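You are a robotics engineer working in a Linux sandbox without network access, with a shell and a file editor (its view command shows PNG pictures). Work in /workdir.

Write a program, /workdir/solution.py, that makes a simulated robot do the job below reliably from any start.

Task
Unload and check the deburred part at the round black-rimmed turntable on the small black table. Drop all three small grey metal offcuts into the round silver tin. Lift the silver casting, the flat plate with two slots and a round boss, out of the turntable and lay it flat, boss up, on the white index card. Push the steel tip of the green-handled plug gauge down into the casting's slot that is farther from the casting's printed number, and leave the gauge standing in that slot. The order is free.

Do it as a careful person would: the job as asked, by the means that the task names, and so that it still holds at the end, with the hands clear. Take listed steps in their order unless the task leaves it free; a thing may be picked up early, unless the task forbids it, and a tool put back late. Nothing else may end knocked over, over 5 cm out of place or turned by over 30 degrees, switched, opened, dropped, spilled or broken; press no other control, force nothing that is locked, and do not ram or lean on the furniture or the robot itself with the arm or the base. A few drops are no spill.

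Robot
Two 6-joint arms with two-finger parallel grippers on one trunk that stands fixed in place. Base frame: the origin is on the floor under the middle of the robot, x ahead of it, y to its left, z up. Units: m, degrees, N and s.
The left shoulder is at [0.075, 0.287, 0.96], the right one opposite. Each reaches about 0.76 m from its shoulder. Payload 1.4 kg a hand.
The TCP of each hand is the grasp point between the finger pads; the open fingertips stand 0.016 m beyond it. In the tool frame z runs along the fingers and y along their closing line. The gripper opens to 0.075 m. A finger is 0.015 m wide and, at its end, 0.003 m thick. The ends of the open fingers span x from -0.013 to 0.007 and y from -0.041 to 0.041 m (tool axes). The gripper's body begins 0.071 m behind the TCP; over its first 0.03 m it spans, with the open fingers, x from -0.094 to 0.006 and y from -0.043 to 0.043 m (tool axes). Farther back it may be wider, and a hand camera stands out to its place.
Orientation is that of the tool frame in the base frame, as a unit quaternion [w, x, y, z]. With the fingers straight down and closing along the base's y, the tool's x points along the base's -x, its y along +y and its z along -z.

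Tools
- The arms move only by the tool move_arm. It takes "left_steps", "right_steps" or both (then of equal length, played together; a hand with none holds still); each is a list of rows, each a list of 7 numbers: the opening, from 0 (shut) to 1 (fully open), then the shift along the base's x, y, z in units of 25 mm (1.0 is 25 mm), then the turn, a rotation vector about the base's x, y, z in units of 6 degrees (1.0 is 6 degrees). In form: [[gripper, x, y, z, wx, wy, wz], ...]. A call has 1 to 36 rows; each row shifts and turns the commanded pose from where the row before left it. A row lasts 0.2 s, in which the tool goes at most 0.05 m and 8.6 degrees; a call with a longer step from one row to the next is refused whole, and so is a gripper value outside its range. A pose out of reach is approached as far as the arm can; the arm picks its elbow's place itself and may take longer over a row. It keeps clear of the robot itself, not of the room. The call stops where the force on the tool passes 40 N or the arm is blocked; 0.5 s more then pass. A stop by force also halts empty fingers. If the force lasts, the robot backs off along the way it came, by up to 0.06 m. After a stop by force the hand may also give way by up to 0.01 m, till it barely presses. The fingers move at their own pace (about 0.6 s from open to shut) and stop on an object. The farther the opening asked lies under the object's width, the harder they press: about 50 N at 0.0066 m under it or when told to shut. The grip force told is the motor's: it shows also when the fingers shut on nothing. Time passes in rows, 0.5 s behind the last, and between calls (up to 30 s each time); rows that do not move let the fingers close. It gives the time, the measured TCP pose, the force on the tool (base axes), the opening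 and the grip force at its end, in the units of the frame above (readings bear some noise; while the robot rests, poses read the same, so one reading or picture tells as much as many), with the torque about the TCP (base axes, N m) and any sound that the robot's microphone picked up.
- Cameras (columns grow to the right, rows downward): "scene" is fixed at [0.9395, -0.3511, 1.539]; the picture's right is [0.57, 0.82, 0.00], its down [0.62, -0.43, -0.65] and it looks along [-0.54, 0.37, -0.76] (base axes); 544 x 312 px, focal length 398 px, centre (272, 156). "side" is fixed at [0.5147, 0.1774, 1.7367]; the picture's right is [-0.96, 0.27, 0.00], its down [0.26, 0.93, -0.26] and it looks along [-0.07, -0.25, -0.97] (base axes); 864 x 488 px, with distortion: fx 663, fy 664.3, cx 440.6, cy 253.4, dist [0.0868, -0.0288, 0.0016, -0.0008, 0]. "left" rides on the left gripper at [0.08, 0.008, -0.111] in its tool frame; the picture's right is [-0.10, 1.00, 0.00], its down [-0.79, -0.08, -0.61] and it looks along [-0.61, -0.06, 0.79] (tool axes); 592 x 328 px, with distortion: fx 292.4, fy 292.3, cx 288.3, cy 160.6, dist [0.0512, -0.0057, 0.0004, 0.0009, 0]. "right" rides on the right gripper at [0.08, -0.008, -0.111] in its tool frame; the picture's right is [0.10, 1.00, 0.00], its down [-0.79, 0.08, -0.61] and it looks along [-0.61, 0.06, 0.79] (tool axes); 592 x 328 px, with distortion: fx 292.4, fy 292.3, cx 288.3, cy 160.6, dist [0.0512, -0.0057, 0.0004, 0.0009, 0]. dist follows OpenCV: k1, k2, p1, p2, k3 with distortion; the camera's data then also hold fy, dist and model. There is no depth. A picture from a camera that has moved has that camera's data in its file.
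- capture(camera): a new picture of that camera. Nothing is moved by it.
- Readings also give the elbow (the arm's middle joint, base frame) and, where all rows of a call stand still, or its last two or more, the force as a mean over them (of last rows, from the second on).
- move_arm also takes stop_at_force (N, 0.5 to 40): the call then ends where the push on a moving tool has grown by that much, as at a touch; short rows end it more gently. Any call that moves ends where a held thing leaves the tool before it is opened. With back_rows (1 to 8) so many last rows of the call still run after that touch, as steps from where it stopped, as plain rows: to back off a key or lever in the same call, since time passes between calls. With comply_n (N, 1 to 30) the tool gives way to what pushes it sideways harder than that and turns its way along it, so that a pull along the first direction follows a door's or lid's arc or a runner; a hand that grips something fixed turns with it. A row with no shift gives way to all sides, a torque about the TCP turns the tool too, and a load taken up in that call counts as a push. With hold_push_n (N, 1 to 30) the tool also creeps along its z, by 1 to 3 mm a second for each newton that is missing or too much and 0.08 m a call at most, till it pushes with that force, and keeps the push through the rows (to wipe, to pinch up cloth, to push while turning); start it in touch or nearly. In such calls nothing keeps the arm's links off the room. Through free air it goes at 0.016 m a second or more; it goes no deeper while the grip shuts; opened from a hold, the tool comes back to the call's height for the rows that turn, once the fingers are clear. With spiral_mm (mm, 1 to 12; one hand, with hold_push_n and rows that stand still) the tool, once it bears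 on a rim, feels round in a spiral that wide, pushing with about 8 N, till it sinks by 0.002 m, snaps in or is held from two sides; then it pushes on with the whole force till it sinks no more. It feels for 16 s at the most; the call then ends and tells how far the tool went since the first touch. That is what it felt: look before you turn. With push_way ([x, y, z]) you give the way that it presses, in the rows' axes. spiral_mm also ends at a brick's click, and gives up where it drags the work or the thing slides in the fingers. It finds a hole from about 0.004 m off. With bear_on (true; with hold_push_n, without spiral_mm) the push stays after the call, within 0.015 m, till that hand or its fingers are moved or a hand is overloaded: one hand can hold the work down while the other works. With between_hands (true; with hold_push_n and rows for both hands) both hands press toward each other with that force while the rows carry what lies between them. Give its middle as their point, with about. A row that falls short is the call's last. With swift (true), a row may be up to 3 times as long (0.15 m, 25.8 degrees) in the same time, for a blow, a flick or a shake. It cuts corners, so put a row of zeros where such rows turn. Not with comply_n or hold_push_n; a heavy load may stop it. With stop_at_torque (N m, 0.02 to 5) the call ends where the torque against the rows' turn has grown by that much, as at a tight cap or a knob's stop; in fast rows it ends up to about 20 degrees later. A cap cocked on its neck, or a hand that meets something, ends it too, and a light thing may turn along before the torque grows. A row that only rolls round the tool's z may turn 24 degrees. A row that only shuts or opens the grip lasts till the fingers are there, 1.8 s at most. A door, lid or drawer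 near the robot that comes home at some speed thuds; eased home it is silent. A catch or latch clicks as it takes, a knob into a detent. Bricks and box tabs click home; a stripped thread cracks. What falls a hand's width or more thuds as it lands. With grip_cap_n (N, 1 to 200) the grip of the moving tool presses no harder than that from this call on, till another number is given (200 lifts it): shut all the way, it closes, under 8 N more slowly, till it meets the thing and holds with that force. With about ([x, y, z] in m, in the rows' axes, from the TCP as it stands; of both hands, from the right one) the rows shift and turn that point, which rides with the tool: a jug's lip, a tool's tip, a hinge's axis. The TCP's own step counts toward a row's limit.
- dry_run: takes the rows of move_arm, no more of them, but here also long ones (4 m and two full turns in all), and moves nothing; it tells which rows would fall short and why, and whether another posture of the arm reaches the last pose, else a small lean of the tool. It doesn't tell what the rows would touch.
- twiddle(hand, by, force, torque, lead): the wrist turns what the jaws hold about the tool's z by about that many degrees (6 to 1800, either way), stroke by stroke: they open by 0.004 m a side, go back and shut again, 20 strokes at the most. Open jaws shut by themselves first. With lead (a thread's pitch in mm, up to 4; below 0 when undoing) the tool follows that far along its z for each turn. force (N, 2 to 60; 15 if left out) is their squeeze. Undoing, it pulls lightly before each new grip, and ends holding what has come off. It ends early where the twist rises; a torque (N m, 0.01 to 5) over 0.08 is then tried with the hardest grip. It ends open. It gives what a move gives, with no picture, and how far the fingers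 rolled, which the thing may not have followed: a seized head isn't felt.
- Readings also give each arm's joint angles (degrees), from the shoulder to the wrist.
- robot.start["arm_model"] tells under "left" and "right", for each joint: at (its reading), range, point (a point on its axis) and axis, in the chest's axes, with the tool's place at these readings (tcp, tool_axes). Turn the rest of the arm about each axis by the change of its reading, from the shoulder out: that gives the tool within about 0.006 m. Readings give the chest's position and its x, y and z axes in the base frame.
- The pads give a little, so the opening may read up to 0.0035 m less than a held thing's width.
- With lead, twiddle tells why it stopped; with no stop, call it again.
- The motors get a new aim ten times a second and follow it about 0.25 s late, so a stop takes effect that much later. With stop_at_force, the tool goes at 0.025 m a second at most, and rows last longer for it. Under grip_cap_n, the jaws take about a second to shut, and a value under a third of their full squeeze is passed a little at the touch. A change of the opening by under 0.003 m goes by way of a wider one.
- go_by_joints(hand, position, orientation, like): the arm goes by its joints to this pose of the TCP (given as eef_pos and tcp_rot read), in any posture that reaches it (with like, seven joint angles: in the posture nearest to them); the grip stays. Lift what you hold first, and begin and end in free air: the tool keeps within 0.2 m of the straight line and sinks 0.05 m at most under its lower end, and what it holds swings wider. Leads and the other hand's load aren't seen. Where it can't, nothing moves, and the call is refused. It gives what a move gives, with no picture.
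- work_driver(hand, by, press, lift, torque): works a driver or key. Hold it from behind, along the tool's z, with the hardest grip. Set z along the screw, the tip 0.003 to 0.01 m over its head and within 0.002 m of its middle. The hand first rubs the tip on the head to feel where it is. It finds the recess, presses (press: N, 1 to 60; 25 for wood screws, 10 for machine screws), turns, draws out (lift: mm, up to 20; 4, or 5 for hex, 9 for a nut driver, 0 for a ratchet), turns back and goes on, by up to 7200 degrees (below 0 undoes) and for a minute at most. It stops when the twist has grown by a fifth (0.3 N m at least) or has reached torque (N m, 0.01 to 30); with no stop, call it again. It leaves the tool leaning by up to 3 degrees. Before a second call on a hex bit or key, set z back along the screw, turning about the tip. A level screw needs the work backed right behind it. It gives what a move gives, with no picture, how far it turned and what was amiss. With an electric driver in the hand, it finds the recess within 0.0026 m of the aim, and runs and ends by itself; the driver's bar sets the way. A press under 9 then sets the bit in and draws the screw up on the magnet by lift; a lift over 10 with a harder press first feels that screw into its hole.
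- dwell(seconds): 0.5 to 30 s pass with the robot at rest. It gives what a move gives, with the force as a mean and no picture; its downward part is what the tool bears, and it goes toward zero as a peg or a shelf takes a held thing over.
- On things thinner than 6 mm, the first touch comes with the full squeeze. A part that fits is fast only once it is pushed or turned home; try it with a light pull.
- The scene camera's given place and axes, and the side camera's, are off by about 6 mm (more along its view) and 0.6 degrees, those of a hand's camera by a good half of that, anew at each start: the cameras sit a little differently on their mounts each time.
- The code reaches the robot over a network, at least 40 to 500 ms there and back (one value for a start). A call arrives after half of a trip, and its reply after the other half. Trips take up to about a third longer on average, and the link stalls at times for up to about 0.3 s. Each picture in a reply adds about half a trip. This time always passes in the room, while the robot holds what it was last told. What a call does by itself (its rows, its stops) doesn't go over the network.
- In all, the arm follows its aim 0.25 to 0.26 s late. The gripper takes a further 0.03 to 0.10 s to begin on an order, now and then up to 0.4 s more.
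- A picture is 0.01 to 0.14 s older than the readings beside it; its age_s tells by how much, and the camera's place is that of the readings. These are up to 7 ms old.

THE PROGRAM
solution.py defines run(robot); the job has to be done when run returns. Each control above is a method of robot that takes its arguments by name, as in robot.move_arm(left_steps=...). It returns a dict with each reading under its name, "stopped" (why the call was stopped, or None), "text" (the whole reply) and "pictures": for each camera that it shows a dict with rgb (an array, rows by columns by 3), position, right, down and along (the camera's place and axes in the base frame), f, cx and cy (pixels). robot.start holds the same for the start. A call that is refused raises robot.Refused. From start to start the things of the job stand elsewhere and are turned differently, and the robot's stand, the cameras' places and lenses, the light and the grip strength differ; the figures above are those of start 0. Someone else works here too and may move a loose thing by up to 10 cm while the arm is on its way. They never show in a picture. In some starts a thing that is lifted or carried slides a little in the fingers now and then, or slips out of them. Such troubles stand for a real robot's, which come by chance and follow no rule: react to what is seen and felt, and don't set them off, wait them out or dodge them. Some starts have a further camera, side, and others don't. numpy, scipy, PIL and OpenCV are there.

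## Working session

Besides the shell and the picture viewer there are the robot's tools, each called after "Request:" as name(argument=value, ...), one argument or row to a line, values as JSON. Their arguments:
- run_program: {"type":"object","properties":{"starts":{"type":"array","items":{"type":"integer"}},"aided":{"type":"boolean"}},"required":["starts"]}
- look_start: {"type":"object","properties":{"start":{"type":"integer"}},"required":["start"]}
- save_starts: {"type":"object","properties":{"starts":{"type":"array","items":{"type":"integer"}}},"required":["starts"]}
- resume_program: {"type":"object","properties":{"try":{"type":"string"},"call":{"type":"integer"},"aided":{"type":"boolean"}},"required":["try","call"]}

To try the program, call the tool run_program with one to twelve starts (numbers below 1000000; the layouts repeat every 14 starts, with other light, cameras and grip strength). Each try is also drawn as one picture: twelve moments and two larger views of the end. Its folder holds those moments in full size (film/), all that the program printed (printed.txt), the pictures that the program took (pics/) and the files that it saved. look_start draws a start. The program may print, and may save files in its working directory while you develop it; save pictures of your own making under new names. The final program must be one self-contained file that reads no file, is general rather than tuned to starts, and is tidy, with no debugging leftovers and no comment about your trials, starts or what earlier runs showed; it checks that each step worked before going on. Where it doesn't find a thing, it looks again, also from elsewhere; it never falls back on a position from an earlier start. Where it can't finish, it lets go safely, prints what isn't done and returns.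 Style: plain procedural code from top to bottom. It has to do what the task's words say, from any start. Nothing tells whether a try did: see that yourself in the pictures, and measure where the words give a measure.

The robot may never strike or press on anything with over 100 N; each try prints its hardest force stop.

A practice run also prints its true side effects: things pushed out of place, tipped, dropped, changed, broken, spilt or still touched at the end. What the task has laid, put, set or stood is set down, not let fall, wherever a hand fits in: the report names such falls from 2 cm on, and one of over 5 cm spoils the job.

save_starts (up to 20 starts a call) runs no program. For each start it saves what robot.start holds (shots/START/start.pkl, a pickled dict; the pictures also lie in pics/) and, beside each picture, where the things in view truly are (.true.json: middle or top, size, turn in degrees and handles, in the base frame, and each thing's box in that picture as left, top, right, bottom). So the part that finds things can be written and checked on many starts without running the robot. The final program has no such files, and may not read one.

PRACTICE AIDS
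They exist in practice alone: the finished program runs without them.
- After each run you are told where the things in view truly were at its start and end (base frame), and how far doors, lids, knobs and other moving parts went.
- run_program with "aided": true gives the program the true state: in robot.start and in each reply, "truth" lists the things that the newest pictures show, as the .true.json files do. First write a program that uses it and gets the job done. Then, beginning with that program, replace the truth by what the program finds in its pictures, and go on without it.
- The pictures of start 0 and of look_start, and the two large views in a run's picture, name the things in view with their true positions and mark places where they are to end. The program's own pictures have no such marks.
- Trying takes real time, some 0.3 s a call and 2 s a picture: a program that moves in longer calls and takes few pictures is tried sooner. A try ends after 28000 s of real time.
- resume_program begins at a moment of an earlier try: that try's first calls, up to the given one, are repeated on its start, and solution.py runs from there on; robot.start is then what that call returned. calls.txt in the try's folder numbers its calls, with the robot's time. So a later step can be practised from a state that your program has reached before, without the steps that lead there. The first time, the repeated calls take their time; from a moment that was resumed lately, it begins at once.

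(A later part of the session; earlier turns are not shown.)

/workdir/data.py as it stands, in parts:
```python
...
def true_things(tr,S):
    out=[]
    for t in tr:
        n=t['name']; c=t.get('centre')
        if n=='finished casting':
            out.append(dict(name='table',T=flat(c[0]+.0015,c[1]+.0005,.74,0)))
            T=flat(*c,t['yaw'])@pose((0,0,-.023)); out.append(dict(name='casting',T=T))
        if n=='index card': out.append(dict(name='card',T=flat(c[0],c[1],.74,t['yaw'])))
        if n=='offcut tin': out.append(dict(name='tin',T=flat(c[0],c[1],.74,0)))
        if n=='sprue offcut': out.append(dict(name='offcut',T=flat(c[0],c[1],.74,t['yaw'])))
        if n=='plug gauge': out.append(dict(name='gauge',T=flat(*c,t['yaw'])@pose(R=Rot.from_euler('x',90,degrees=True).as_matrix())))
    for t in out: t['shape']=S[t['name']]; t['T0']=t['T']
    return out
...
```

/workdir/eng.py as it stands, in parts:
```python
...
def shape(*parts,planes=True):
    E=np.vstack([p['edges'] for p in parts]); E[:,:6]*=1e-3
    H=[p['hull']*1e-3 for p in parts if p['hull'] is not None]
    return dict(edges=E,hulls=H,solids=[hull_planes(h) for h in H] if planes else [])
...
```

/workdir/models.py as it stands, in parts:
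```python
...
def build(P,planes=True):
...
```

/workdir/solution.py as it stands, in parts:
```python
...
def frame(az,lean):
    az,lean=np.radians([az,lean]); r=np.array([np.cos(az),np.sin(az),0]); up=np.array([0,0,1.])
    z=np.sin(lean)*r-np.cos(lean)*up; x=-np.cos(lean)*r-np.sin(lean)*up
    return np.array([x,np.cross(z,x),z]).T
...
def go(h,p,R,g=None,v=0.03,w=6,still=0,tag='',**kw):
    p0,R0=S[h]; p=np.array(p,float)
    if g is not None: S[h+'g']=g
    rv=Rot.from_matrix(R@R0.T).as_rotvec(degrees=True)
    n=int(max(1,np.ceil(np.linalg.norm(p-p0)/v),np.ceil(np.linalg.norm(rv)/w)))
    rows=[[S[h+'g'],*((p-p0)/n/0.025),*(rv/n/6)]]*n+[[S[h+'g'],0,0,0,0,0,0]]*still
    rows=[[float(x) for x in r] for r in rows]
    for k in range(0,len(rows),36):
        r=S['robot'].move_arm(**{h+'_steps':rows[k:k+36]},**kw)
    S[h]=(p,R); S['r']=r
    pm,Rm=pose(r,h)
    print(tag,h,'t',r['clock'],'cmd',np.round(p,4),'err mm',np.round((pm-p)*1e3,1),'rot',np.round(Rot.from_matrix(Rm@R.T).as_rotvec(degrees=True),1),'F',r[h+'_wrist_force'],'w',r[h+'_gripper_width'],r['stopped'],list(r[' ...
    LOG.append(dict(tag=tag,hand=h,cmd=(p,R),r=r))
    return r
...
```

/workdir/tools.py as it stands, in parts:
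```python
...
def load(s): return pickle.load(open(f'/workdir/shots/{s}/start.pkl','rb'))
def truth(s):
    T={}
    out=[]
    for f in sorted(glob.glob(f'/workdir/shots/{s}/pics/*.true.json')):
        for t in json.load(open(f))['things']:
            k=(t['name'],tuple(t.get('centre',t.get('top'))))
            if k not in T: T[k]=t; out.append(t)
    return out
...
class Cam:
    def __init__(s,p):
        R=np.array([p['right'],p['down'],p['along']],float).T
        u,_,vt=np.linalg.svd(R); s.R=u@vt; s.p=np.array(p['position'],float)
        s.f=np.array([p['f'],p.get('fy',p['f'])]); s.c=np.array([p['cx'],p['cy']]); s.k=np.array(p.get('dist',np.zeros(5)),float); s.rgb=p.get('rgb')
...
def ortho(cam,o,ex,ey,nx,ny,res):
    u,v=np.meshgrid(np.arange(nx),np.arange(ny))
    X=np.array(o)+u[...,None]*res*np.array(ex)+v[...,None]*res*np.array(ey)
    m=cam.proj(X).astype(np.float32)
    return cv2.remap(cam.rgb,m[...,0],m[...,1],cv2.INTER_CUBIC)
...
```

View /workdir/v/a.png

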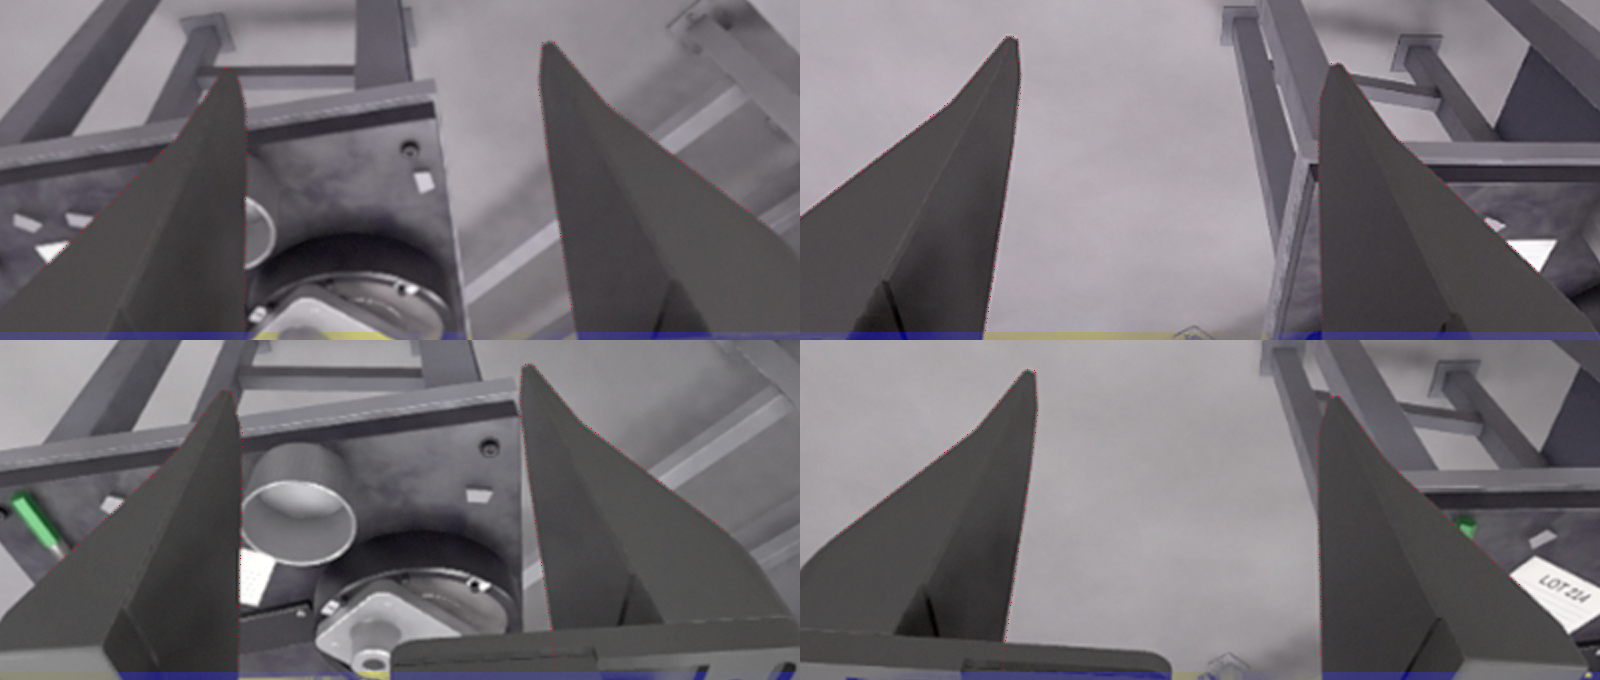

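```bash
cd /workdir
mkdir -p src; cat > src/1_geometry.py <<'E'
"""Unload the deburring turntable: offcuts into the tin, casting onto the card, gauge into its slot.

Everything on the table is found by fitting the edges of simple solid models to the pictures.
The same fit tells where a hand truly is, which corrects the arms' readings. Grasps and paths
are chosen by reach and clearance, and every step is checked and repeated if it failed.
Poses are 4 x 4 matrices in the base frame, in metres; the models are written in millimetres.
"""
from functools import lru_cache

import cv2
import numpy as np
from scipy.spatial import ConvexHull
from scipy.spatial.transform import Rotation

UP = np.array([0.0, 0.0, 1.0])
TABLE_HEIGHT = 0.74
FULL_OPENING = 0.075


# ---------------------------------------------------------------- poses

def unit(v):
    return v / np.maximum(np.linalg.norm(v, axis=-1, keepdims=True), 1e-12)


def pose(place=(0, 0, 0), axes=np.eye(3)):
    T = np.eye(4)
    T[:3, :3], T[:3, 3] = axes, place
    return T


def turned(axis, degrees):
    return pose(axes=Rotation.from_euler(axis, degrees, degrees=True).as_matrix())


def flat_pose(x, y, z, yaw):
    return pose((x, y, z)) @ turned("z", yaw)


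def raised(T, height):
    return pose(UP * height) @ T


def apply(T, points):
    return np.asarray(points, float) @ T[:3, :3].T + T[:3, 3]


def nudge(T, step, about=None):
    """T moved by a step: a shift and a rotation vector about a point (T's origin by default)."""
    about = T[:3, 3] if about is None else about
    turn = Rotation.from_rotvec(step[3:]).as_matrix()
    return pose(about + turn @ (T[:3, 3] - about) + step[:3], turn @ T[:3, :3])


def step_between(start, end, about=None):
    """The step that nudges start to end."""
    about = start[:3, 3] if about is None else about
    motion = end @ np.linalg.inv(start)
    return np.r_[apply(motion, about) - about, Rotation.from_matrix(motion[:3, :3]).as_rotvec()]


def distance(first, second):
    return np.linalg.norm(first[:3, 3] - second[:3, 3])


def heading(vector):
    return np.degrees(np.arctan2(vector[1], vector[0]))


def tilt(T):
    return np.degrees(np.arccos(np.clip(T[2, 2], -1, 1)))


def spread(shift, turn, rise=None, lean=None):
    """Standard deviations of a step, from millimetres and degrees."""
    rise, lean = shift if rise is None else rise, turn if lean is None else lean
    return np.r_[np.array([shift, shift, rise]) / 1000, np.radians([lean, lean, turn])]


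def hand_pose(azimuth, lean):
    """Fingers leaning toward the azimuth, camera underneath; a negative lean has the camera on top."""
    return turned("z", azimuth) @ turned("y", 180 - lean)


# ---------------------------------------------------------------- models
# An edge is a row: start, end, the normals of its two faces, whether it is sharp (otherwise it
# shows only as a silhouette), and its cue.

ANY, BRIGHT_INSIDE, DARK_INSIDE, GREEN = 0, 1, -1, 2


def circle(x, y, radius, corners=36):
    angles = np.arange(corners) * 2 * np.pi / corners
    return np.c_[x + radius * np.cos(angles), y + radius * np.sin(angles)]


def rectangle(x, y, length, width, yaw=0):
    corners = np.array([[-1, -1], [1, -1], [1, 1], [-1, 1]]) * [length / 2, width / 2]
    return corners @ turned("z", yaw)[:2, :2].T + [x, y]


def rounded(corners):
    """The outline through corners given as x, y and radius."""
    corners, outline = np.array(corners, float), []
    for before, corner, after in zip(np.roll(corners, 1, 0), corners, np.roll(corners, -1, 0)):
        u, v = unit(before[:2] - corner[:2]), unit(after[:2] - corner[:2])
        half = np.arccos(u @ v) / 2
        middle = corner[:2] + unit(u + v) * corner[2] / np.sin(half)
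        first, last = (corner[:2] + w * corner[2] / np.tan(half) - middle for w in (u, v))
        outline += [middle + corner[2] * unit(first + k * (last - first)) for k in np.linspace(0, 1, 5)]
    return np.array(outline)


def at_height(outline, z):
    return np.c_[outline, np.full(len(outline), float(z))]


def prism(outline, bottom, top):
    return np.r_[at_height(outline, bottom), at_height(outline, top)]


def marking(outline, z, cue=ANY):
    points = at_height(outline, z)
    return np.c_[points, np.roll(points, -1, 0), np.tile([*UP, *UP, 1, cue], (len(points), 1))]


def walls(outline, bottom, top, top_outline=None, foot=True, cue=ANY):
    low, high = at_height(outline, bottom), at_height(outline if top_outline is None else top_outline, top)
    normals = unit(np.cross(np.roll(low, -1, 0) - low, high - low))
    previous, ones = np.roll(normals, 1, 0), np.ones((len(low), 1))
    edges = [np.c_[high, np.roll(high, -1, 0), normals, ones * UP, ones, ones * cue],
             np.c_[low, high, normals, previous, (normals * previous).sum(1) < 0.8, ones * cue]]
    if foot:
        edges.append(np.c_[low, np.roll(low, -1, 0), normals, -ones * UP, ones, ones * cue])
    return np.vstack(edges)


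def solid(corners):
    planes = ConvexHull(corners).equations
    middle = (corners.min(0) + corners.max(0)) / 2
    return dict(corners=corners, middle=middle, radius=np.linalg.norm(corners - middle, axis=1).max(),
                planes=planes[np.unique(planes.round(3), axis=0, return_index=True)[1]])


def model(edges, hulls):
    edges = np.vstack(edges + [np.zeros((0, 14))])
    edges[:, :6] /= 1000
    return dict(edges=edges, solids=[solid(np.array(corners, float) / 1000) for corners in hulls])


def surface_points(solids, spacing):
    points = []
    for part in solids:
        for a, b, c in part["corners"][ConvexHull(part["corners"]).simplices]:
            n = int(max(np.linalg.norm([a - b, b - c, c - a], axis=1)) / spacing) + 1
            i, j = np.triu_indices(n + 1)
            points.append(a + np.outer(i, b - a) / n + np.outer(n - j, c - a) / n)
    points = np.vstack([part["corners"] for part in solids] + points)
    return points[np.unique((points / spacing).round(), axis=0, return_index=True)[1]]


def table_model():
    """The table with what is fixed to it; the origin is on its top, on the turntable's axis."""
    blocks = [(TABLE_TOP, -25, 0),
              (rectangle(35.7, -169.3, 155, 58.2, -78.4), 0, 8.6),    # belt guard
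              (circle(0, 0, 96.8), 0, 48.5),                          # turntable
              (circle(61.5, -298.5, 48), 32.2, 38.4),                 # motor flange
              (circle(-155.5, -348.8, 6.1, 16), 0, 8),                # bolts
              (circle(-181.4, 68.2, 6.1, 16), 0, 8),
              (circle(-11.6, -295.9, 8.4, 16), 0, 14.5),              # cable gland
              (rectangle(109.2, -59.1, 20.8, 40.4, 4.2), 0, 56.5)]    # sensor
    cap = (circle(61.5, -298.5, 32.2), 38.4, 62.5)
    motor_base = prism(circle(61.5, -298.5, 44, 12), 0, 32)
    cable = np.r_[prism(circle(-11.6, -295.9, 5, 6), 14, 45), prism(circle(30, -298, 5, 6), 45, 62)]
    far_bolt = prism(circle(124, 38, 12, 8), 0, 8)
    return model([walls(*block) for block in blocks] + [walls(*cap, foot=False)],
                 [prism(*block) for block in blocks + [cap]] + [motor_base, cable, far_bolt])


def casting_model():
    """The origin is under the plate's middle, and x points to the boss."""
    body = [(83.6, -49.7, 14.8), (83.6, 49.7, 14.8), (-70, 49.7, 3), (-60.1, -49.7, 5)]
    tab = [(-84.6, 49.7, 12.7), (-84.6, 18.5, 12.7), (-65.8, 6.9, 3)]
    outline, thickness = rounded(body[:2] + tab + body[3:]), PLATE * 1000
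    slots = [rounded([(-53, y - 6.5, 4.4), (1.2, y - 6.5, 6.4), (1.2, y + 6.5, 6.4), (-53, y + 6.5, 4.4)])
             for y in (-20, 20)]
    return model([walls(outline, 0, thickness), marking(circle(48.3, 0.4, 9), 45, DARK_INSIDE),
                  walls(circle(48.3, 0.4, 20.6), thickness + 3, 45, circle(48.3, 0.4, 19.5), foot=False)]
                 + [marking(slot, thickness, DARK_INSIDE) for slot in slots],
                 [prism(rounded(body), 0, thickness), prism(outline[10:25], 0, thickness),
                  prism(circle(48.3, 0.4, 20, 18), thickness, 45)])


def tin_model():
    rings = [at_height(circle(0, 0, radius, 16), z) for radius, z in ((42, 0), (40, 0), (45.4, 49.5), (43.4, 49.5))]
    return model([walls(circle(0, 0, 42.1), 0, 49.5, circle(0, 0, 45.2)), marking(circle(0, 0, 43.2), 49.5)],
                 [np.vstack([ring[[k - 1, k]] for ring in rings]) for k in range(16)])


def gauge_model():
    """The origin is at the end of the steel tip, and z points along the handle."""
    return model([walls(circle(0, 0, 6.1, 24), 0, 29.5), walls(circle(0, 0, 7.6, 24), 29.5, 85, cue=GREEN)],
                 [prism(circle(0, 0, 6.1, 12), 0, 29.5), prism(circle(0, 0, 7.3, 12), 29.5, 85)])


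def finger_outline():
    """The open fingers as their own camera sees them, in the tool frame."""
    line = np.array([(-66, 0, -55.3), (-40, 0, -34.8), (-6.8, 0, 14.4), (6.9, 0, 14.4), (6.9, 2.6, 14.4),
                     (6.9, 6.7, -10.1), (6.9, 12.9, -26.1), (6.9, 21.4, -46.1)]) + [0, FULL_OPENING * 500, 0]
    facing = np.tile([1, 0, 0, 1, 0, 0, 1, ANY], (len(line) - 1, 1))
    return model([np.c_[line[:-1] * [1, side, 1], line[1:] * [1, side, 1], facing] for side in (1, -1)], [])


@lru_cache(maxsize=None)
def hand_model(opening_mm):
    """Two pieces of each finger, the body, the wrist and the camera on its stalk, in the tool frame."""
    end = [(7, 0, 15), (7, 3, 15), (-7, 0, 16), (-7, 3, 16)]
    waist = [(7, 0, -10), (7, 7, -10), (-34, 1, -10), (-34, 7, -10)]
    root = [(7, 0, -60), (7, 27, -58), (-72, 2, -42), (-91, 2, -54), (-91, 20, -60), (-91, 2, -60)]
    half = opening_mm / 2
    hulls = [(np.array(part) + [0, half, 0]) * [1, side, 1] for part in (end + waist, waist + root) for side in (1, -1)]
    hulls += [prism(rectangle(-44, 0, 100, 2 * max(half + 28, 48)), -100, -62),
              prism(circle(-46, 0, 36, 8), -205, -100),
              prism(rectangle(28, 0, 90, 24), -120, -104),
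              apply(pose((85, 0, -117)) @ turned("y", -38), prism(rectangle(0, 0, 26, 42), -15, 13))]
    hand = model([], hulls)
    hand["points"] = np.r_[surface_points(hand["solids"][:2], 0.005), surface_points(hand["solids"][2:], 0.014)]
    return hand


TABLE_TOP = np.array([(-205.7, 92.3), (-176.9, -374.8), (119.1, -355.9), (152, 115.1)])
PLATE = 0.015
BOSS = np.array([0.0483, 0.0004, 0.030])
SLOT = np.array([-0.026, 0.020, PLATE])
NUMBER = np.array([0.012, 0.038, PLATE])
OFFCUT_OUTLINE = np.array([(-11.3, -7), (11.3, -7), (7.4, 7), (-7.4, 7)])
MODELS = dict(table=table_model(), casting=casting_model(), tin=tin_model(), gauge=gauge_model(),
              card=model([marking(rectangle(0, 0, 127, 76), 2, BRIGHT_INSIDE)], []),
              offcut=model([walls(OFFCUT_OUTLINE, -4, 4)], [prism(OFFCUT_OUTLINE, -4, 4)]))


def new_thing(kind, T):
    return dict(kind=kind, model=MODELS[kind], T=T)


def depth_outside(points, things, within=0.05):
    """How far each point is from the nearest solid; negative inside."""
    gaps = np.full(len(points), within)
    for thing in things:
        local = apply(np.linalg.inv(thing["T"]), points)
        low, high = local.min(0) - within, local.max(0) + within
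        for part in thing["model"]["solids"]:
            if np.linalg.norm(np.clip(part["middle"], low, high) - part["middle"]) < part["radius"]:
                gaps = np.minimum(gaps, (local @ part["planes"][:, :3].T + part["planes"][:, 3]).max(1))
    return gaps


def hidden(points, eye, things):
    """Whether a solid lies between each point and the eye."""
    covered = np.zeros(len(points), bool)
    for thing in things:
        inverse = np.linalg.inv(thing["T"])
        local, source = apply(inverse, points), apply(inverse, eye)
        lines = unit(local - source)
        for part in thing["model"]["solids"]:
            to_middle = part["middle"] - source
            near = to_middle @ to_middle - (lines @ to_middle) ** 2 < part["radius"] ** 2
            if near.any():
                normals, offsets = part["planes"][:, :3], part["planes"][:, 3] + 0.0012
                start = local[near] @ normals.T + offsets
                change = normals @ source + offsets - start
                cross = -start / np.where(np.abs(change) < 1e-12, 1e-12, change)
                enter, leave = np.where(change < 0, cross, 0).max(1), np.where(change >= 0, cross, 1).min(1)
                covered[near] |= np.maximum(enter, 0) < np.minimum(leave, 1)
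    return covered


def inside_table(table, points):
    """How far points lie inside the edge of the table's top."""
    sides = table["model"]["solids"][0]["planes"]
    sides = sides[np.abs(sides[:, 2]) < 0.5]
    return -(apply(np.linalg.inv(table["T"]), points) @ sides[:, :3].T + sides[:, 3]).max(-1)


E
cat > src/2_vision.py <<'E'
# ---------------------------------------------------------------- fitting models to pictures

def make_view(picture):
    """An undistorted picture with its camera; tone holds three colour channels and the greenness."""
    rgb = np.ascontiguousarray(picture["rgb"][..., :3])
    height, width = rgb.shape[:2]
    K = np.array([[picture["f"], 0, picture["cx"] - 0.5],
                  [0, picture.get("fy", picture["f"]), picture["cy"] - 0.5], [0, 0, 1]])
    dist = np.array(picture.get("dist", np.zeros(5)), float)
    columns, rows = cv2.initUndistortRectifyMap(K, dist, None, K, (width, height), cv2.CV_32FC1)
    rgb = cv2.remap(rgb, columns, rows, cv2.INTER_CUBIC, borderMode=cv2.BORDER_REPLICATE)
    tone = cv2.GaussianBlur(np.sqrt(rgb.astype(np.float32) + 8), (0, 0), 0.6)
    green = np.clip(tone[..., 1] / np.maximum(tone[..., 0], tone[..., 2]) - 1.02, 0, 0.2) * 15
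    u, _, vt = np.linalg.svd(np.array([picture["right"], picture["down"], picture["along"]], float).T)
    T = pose(picture["position"], u @ vt)
    return dict(rgb=rgb, tone=np.dstack([tone, green]), K=K, T=T, pivot=T[:3, 3], fields={},
                valid=(columns > 2) & (columns < width - 3) & (rows > 2) & (rows < height - 3))


def project(view, points):
    seen = (points - view["T"][:3, 3]) @ view["T"][:3, :3]
    return seen[..., :2] / np.maximum(seen[..., 2:], 1e-3) * np.diag(view["K"])[:2] + view["K"][:2, 2]


def sample(image, pixels):
    pixels = np.clip(pixels, -9, 9999).astype(np.float32)
    return cv2.remap(image, pixels[..., 0], pixels[..., 1], cv2.INTER_LINEAR)


def in_sight(view, points):
    columns, rows = project(view, points).round().astype(int).T
    height, width = view["valid"].shape
    return view["valid"][np.clip(rows, 0, height - 1), np.clip(columns, 0, width - 1)]


def mask_out(view, thing):
    """Leave out the part of the picture that a thing covers."""
    mask = np.zeros(view["valid"].shape, np.uint8)
    for part in thing["model"]["solids"]:
        corners = apply(thing["T"], part["corners"])
        corners = corners[(corners - view["T"][:3, 3]) @ view["T"][:3, 2] > 0.02]
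        if len(corners) > 2:
            cv2.fillConvexPoly(mask, cv2.convexHull(project(view, corners).round().astype(np.int32)), 1)
    view["valid"] &= cv2.dilate(mask, np.ones((5, 5), np.uint8)) == 0


def along_edges(edges, spacing):
    """Evenly spaced points on edges: their places, directions and cues."""
    runs = edges[:, 3:6] - edges[:, :3]
    ends = np.r_[0, np.cumsum(np.linalg.norm(runs, axis=1))]
    marks = np.arange(spacing / 2, ends[-1], spacing)
    k = np.searchsorted(ends, marks) - 1
    directions = unit(runs[k])
    return edges[k, :3] + directions * (marks - ends[k])[:, None], directions, edges[k, 13]


def edge_points(view, thing, things, spacing=4):
    """Points on the edges of a thing that the view should show, some pixels apart."""
    edges, eye = thing["model"]["edges"], view["T"][:3, 3]
    to_eye = apply(np.linalg.inv(thing["T"]), eye) - edges[:, :3]
    first, second = (to_eye * edges[:, 6:9]).sum(1) > 0, (to_eye * edges[:, 9:12]).sum(1) > 0
    points, directions, cues = along_edges(edges[np.where(edges[:, 12] > 0, first | second, first ^ second)], 0.001)
    points, directions = apply(thing["T"], points), directions @ thing["T"][:3, :3].T
    pixels = project(view, points)
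    runs = project(view, points + directions * 0.001) - pixels
    keep = in_sight(view, points)
    keep &= np.diff(np.floor(np.cumsum(np.linalg.norm(runs, axis=1) * keep) / spacing), prepend=0) > 0
    if keep.any():
        keep[keep] = ~hidden(points[keep], eye, things)
    return dict(points=points[keep], pixels=pixels[keep], normals=unit(runs[keep])[:, ::-1] * [1, -1], cues=cues[keep])


def match_edges(view, edges, sigma):
    """For each edge point: how far along its normal the picture's edge lies, and how sure that is."""
    reach = np.ceil(2.5 * sigma) + 2
    offsets = np.arange(-reach, reach + 0.1, 0.5)
    lines = edges["pixels"][:, None] + offsets[:, None] * edges["normals"][:, None]
    along = edges["normals"][:, None, ::-1] * [1.5, -1.5]
    tones = sum(sample(view["tone"], lines + k * along) for k in (-1, 0, 1)) / 3
    change, cues = tones[:, 2:] - tones[:, :-2], edges["cues"][:, None]
    strength = np.sqrt((change[..., :3] ** 2).mean(2)) * (change[..., :3].sum(2) * cues <= 0)
    strength = np.where(cues == GREEN, np.abs(change[..., 3]), strength)
    a, b, c = strength[:, :-2], strength[:, 1:-1], strength[:, 2:]
    peaks = (b > a) & (b >= c) & (sample(view["valid"].astype(np.float32), lines[:, 2:-2]) > 0.9)
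    places = offsets[2:-2] + np.where(peaks, 0.25 * (a - c) / np.minimum(a - 2 * b + c, -1e-6), 0)
    votes = peaks * b ** 2.3 / (b ** 2 + 0.25 ** 2) * np.exp(-0.5 * (places / sigma) ** 2)
    return places[np.arange(len(votes)), votes.argmax(1)], votes.max(1) ** 2 / (votes.sum(1) + 0.05)


def fit(views, things, free, sigmas, occluders=()):
    """Move the free views and things, each given as (item, expected pose, spread), to match the edges."""
    slots = {id(item): slice(6 * k, 6 * k + 6) for k, (item, _, _) in enumerate(free)}
    for sigma in sigmas:
        H, b = np.zeros((6 * len(free), 6 * len(free))), np.zeros(6 * len(free))
        for view in views:
            for thing in things:
                if id(view) not in slots and id(thing) not in slots:
                    continue
                edges = edge_points(view, thing, [*things, *occluders])
                if not len(edges["points"]):
                    continue
                misses, weights = match_edges(view, edges, sigma)
                seen = (edges["points"] - view["T"][:3, 3]) @ view["T"][:3, :3]
                across = edges["normals"] * np.diag(view["K"])[:2] / seen[:, 2:]
                slopes = np.c_[across, -(across * seen[:, :2]).sum(1) / seen[:, 2]] @ view["T"][:3, :3].T
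                J = np.zeros((len(misses), len(b)))
                for item, sign in ((view, -1), (thing, 1)):
                    if id(item) in slots:
                        levers = edges["points"] - item.get("pivot", item["T"][:3, 3])
                        J[:, slots[id(item)]] = sign * np.c_[slopes, np.cross(levers, slopes)]
                weights = weights / (1 + sigma ** 2 / 4)
                H += J.T @ (J * weights[:, None])
                b += J.T @ (weights * misses)
        for item, expected, deviations in free:
            slot = slots[id(item)]
            H[slot, slot] += np.diag(deviations ** -2.0)
            b[slot] -= step_between(expected, item["T"], item.get("pivot")) / deviations ** 2
        steps = np.linalg.solve(H, b)
        for item, _, _ in free:
            item["T"] = nudge(item["T"], steps[slots[id(item)]], item.get("pivot"))


def edge_field(view, blur):
    """The picture's edge directions as doubled angles, of length up to about one."""
    if blur not in view["fields"]:
        dx, dy = (cv2.Sobel(view["tone"], cv2.CV_32F, *order) / 8 for order in ((1, 0), (0, 1)))
        xx, yy, xy = (dx * dx).sum(2) / 3, (dy * dy).sum(2) / 3, (dx * dy).sum(2) / 3
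        field = np.dstack([xx - yy, 2 * xy]) / (xx + yy + 0.25 ** 2)[..., None] * view["valid"][..., None]
        view["fields"][blur] = cv2.GaussianBlur(field, (0, 0), blur) * float(np.hypot(1, 0.8 * blur))
    return view["fields"][blur]


def agreement(field, normals):
    x, y = normals[..., 0], normals[..., 1]
    return field[..., 0] * (x * x - y * y) + field[..., 1] * 2 * x * y


def support(views, targets, things):
    """How well the pictures show the targets' edges, from 0 to about 1, and on how many points."""
    total, count = 0.0, 0
    for view in views:
        for target in targets:
            edges = edge_points(view, target, [*things, target])
            if len(edges["points"]):
                total += agreement(sample(edge_field(view, 0.7), edges["pixels"][None]), edges["normals"]).sum()
                count += len(edges["points"])
    return total / (count + 3), count


def likely_steps(views, targets, things, about, deviations, keep=3):
    """A random search, coarse to fine, for steps of the targets that lay their edges on the pictures'."""
    outlines = [(view, edge_points(view, target, [*things, target], 9 if len(targets) > 1 else 5))
                for view in views for target in targets]
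    outlines = [(view, edges) for view, edges in outlines if len(edges["points"])]
    steps, random = np.zeros((1, 6)), np.random.default_rng(0)
    if not outlines:
        return steps
    probes = np.vstack([edges["points"][::5] for _, edges in outlines]) - about
    for blur, scale, wanted in ((5, 1, 12), (3, 0.35, 12), (1.5, 0.15, keep)):
        steps = steps[np.arange(1200) % len(steps)] + random.normal(size=(1200, 6)) * deviations * scale
        turns = Rotation.from_rotvec(-steps[:, 3:]).as_matrix()
        scores = 0
        for view, edges in outlines:
            pixels = project(view, (edges["points"] - about) @ turns + about + steps[:, None, :3])
            scores = scores + agreement(sample(edge_field(view, blur), pixels), edges["normals"]).sum(1)
        pixels, best = project(outlines[0][0], probes @ turns + about + steps[:, None, :3]), []
        for k in np.argsort(-scores)[:150]:
            if len(best) < wanted and all(np.abs(pixels[k] - pixels[j]).mean() > blur / 2 for j in best):
                best.append(k)
        steps = steps[best]
    return steps


def register(view, things, deviations, occluders=()):
    """Correct a view's pose by the known things in it; gives their support."""
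    expected, results = view["T"], []
    steps = likely_steps([view], things, [*things, *occluders], view["pivot"], deviations)
    for step in [np.zeros(6), *steps]:
        view["T"] = np.linalg.inv(nudge(np.eye(4), step, view["pivot"])) @ expected
        fit([view], things, [(view, expected, deviations)], (3, 2, 1.2), occluders)
        results.append((support([view], things, [*things, *occluders]), view["T"]))
    result, view["T"] = max(results, key=lambda r: r[0][0])
    return result


def refine(views, thing, others, deviations, search=True):
    """Correct a thing's pose by registered views; gives its support."""
    expected, results = thing["T"], []
    steps = likely_steps(views, [thing], others, expected[:3, 3], deviations, 2) if search else []
    for step in [np.zeros(6), *steps]:
        thing["T"] = nudge(expected, step)
        fit(views, [thing], [(thing, expected, deviations)], (2.5, 1.8, 1.2, 1), others)
        results.append((support(views, [thing], others), thing["T"]))
    result, thing["T"] = max(results, key=lambda r: r[0][0])
    return result


def plane_grid(low, high, z, cell_size):
    x, y = (np.arange(low[k], high[k], cell_size) for k in (0, 1))
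    return np.stack(np.meshgrid(x, y, [z], indexing="ij"), -1)[:, :, 0]


def visible_cells(view, grid, things):
    points = grid.reshape(-1, 3)
    visible = in_sight(view, points)
    if visible.any():
        visible[visible] = ~hidden(points[visible], view["T"][:3, 3], things)
    return visible.reshape(grid.shape[:2])


def plane_evidence(views, grid, things, blur):
    """For twelve directions: how well the views agree that an edge runs through each point of a grid."""
    evidence, weight = np.zeros((12, *grid.shape[:2]), np.float32), 0.2
    for view in views:
        visible, pixels = visible_cells(view, grid, things), project(view, grid)
        field = sample(edge_field(view, blur), pixels) * visible[..., None]
        per_x, per_y = (project(view, grid + step) - pixels for step in np.eye(3)[:2] * 0.001)
        for k, angle in enumerate(np.arange(12) * np.pi / 12):
            evidence[k] -= agreement(field, unit(per_x * np.cos(angle) + per_y * np.sin(angle)))
        weight = weight + visible
    return (evidence / weight).astype(np.float32)


def scan(views, kind, rest, region, yaws, things, cell_size, apart, count):
    """The likeliest poses of a model that rests as given, by its upper edges, all over a region."""
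    edges = MODELS[kind]["edges"]
    upper = edges[np.maximum(edges[:, 6:9] @ rest[2, :3], edges[:, 9:12] @ rest[2, :3]) > 0.9]
    length = np.linalg.norm(upper[:, 3:6] - upper[:, :3], axis=1).sum()
    points, directions, _ = along_edges(upper, max(length / 150, cell_size))
    points, directions = apply(rest, points), directions @ rest[:3, :3].T
    heights = (points[:, 2] / 0.003).round()
    pad = int(np.linalg.norm(points[:, :2], axis=1).max() / cell_size) + 2
    layers = {}
    for height in np.unique(heights):
        grid = plane_grid(*region, points[heights == height, 2].mean(), cell_size)
        layers[height] = np.pad(plane_evidence(views, grid, things, 1.5), ((0, 0), (pad, pad), (pad, pad)))
    rows, columns = grid.shape[:2]
    best, best_yaw = np.zeros((rows, columns), np.float32), np.zeros((rows, columns))
    for yaw in yaws:
        score = np.zeros_like(best)
        shifts = (apply(turned("z", yaw), points)[:, :2] / cell_size).round().astype(int) + pad
        for (i, j), height, direction in zip(shifts, heights, directions):
            score += layers[height][round((heading(direction) + yaw) / 15) % 12, i:i + rows, j:j + columns]
        best_yaw[score > best] = yaw
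        best = np.maximum(best, score)
    poses = []
    while len(poses) < count and best.max() > 0:
        i, j = np.unravel_index(best.argmax(), best.shape)
        poses.append(flat_pose(*grid[i, j, :2], 0, best_yaw[i, j]) @ rest)
        best[np.linalg.norm(grid - grid[i, j], axis=2) < apart] = 0
    return poses


def brightness(views, points, things):
    """The brightness of points in each view that shows most of them."""
    found = []
    for view in views:
        visible = visible_cells(view, points[None], things)[0]
        if visible.mean() > 0.5:
            found.append(sample(view["tone"], project(view, points[None, visible]))[0, :, :3].mean(1))
    return found


E
cat > t4.py <<'E'
exec(open('src/1_geometry.py').read()+open('src/2_vision.py').read())
from tools import *
import time
np.set_printoptions(precision=3,suppress=True,linewidth=200)
for s in range(20):
    d=load(s); T={t['name']:t for t in truth(s)}; c=np.array(T['finished casting']['centre']); out=[]
    for cam in ('scene','side'):
        t0=time.time(); v=make_view(d['pictures'][cam]); res=[]
        for P in scan([v],'table',pose((0,0,.74)),((0.1,-.7),(1.1,.6)),np.arange(-44,45,2),[],.004,.04,3):
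            t=new_thing('table',P); r=refine([v],t,[],spread(6,1.5,6,.6)); res.append((round(r[0],2),((t['T'][:3,3]-[c[0]+.0015,c[1]+.0005,.74])*1e3).round().tolist()))
        res.sort(reverse=True); out.append((res[0],round(float(res[1][0]),2),round(time.time()-t0,1)))
    print(s,str(out).replace('np.float64','').replace('np.float32',''))
E
python3 t4.py
```

```text
0 [(((0.62), [1.0, -1.0, -7.0]), 0.23, 3.6), (((0.78), [-2.0, -6.0, 4.0]), 0.32, 4.4)]
1 [(((0.6), [10.0, 5.0, 5.0]), 0.18, 3.4), (((0.77), [-3.0, 10.0, -0.0]), 0.32, 4.3)]
2 [(((0.7), [-3.0, -8.0, 1.0]), 0.47, 3.3), (((0.63), [-9.0, -2.0, -8.0]), 0.29, 4.5)]
3 [(((0.68), [-8.0, -5.0, 4.0]), 0.54, 3.0), (((0.75), [-1.0, 2.0, 3.0]), 0.3, 4.5)]
4 [(((0.68), [-10.0, -7.0, 1.0]), 0.53, 3.8), (((0.75), [3.0, -4.0, 1.0]), 0.28, 4.5)]
5 [(((0.67), [10.0, 8.0, 5.0]), 0.24, 3.6), (((0.73), [-1.0, 4.0, 2.0]), 0.36, 4.0)]
6 [(((0.61), [-5.0, -2.0, 8.0]), 0.42, 3.0), (((0.69), [-0.0, -4.0, -2.0]), 0.45, 4.3)]
7 [(((0.71), [-3.0, 4.0, 7.0]), 0.71, 3.1), (((0.74), [6.0, -9.0, -2.0]), 0.33, 4.4)]
8 [(((0.63), [-12.0, -1.0, 11.0]), 0.46, 3.1), (((0.75), [-3.0, 5.0, 4.0]), 0.45, 4.5)]
9 [(((0.63), [7.0, 6.0, -3.0]), 0.44, 3.2), (((0.69), [1.0, 3.0, 5.0]), 0.39, 3.9)]
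10 [(((0.64), [-7.0, 2.0, 4.0]), 0.18, 3.3), (((0.75), [-4.0, 2.0, 4.0]), 0.33, 4.3)]
11 [(((0.7), [-5.0, 7.0, 10.0]), 0.53, 3.6), (((0.73), [3.0, 9.0, 3.0]), 0.38, 4.5)]
12 [(((0.71), [-5.0, -4.0, -10.0]), 0.22, 2.9), (((0.78), [-1.0, -10.0, -2.0]), 0.32, 4.3)]
13 [(((0.67), [8.0, 12.0, 4.0]), 0.46, 3.4), (((0.72), [-4.0, 7.0, 4.0]), 0.42, 4.1)]
14 [(((0.61), [13.0, -16.0, 14.0]), 0.21, 3.0), (((0.75), [-2.0, 1.0, 5.0]), 0.37, 4.2)]
15 [(((0.59), [7.0, -11.0, 5.0]), 0.21, 3.3), (((0.78), [7.0, 2.0, 6.0]), 0.34, 4.3)]
16 [(((0.6), [-5.0, 1.0, 1.0]), 0.19, 3.0), (((0.76), [-9.0, 7.0, 0.0]), 0.34, 4.0)]
17 [(((0.66), [-3.0, 6.0, 2.0]), 0.42, 3.1), (((0.75), [-5.0, -2.0, 5.0]), 0.35, 3.6)]
18 [(((0.64), [0.0, 2.0, -7.0]), 0.44, 3.1), (((0.79), [0.0, -11.0, 1.0]), 0.35, 4.3)]
19 [(((0.69), [-10.0, 1.0, -3.0]), 0.43, 3.2), (((0.76), [2.0, -3.0, 4.0]), 0.39, 4.7)]
```

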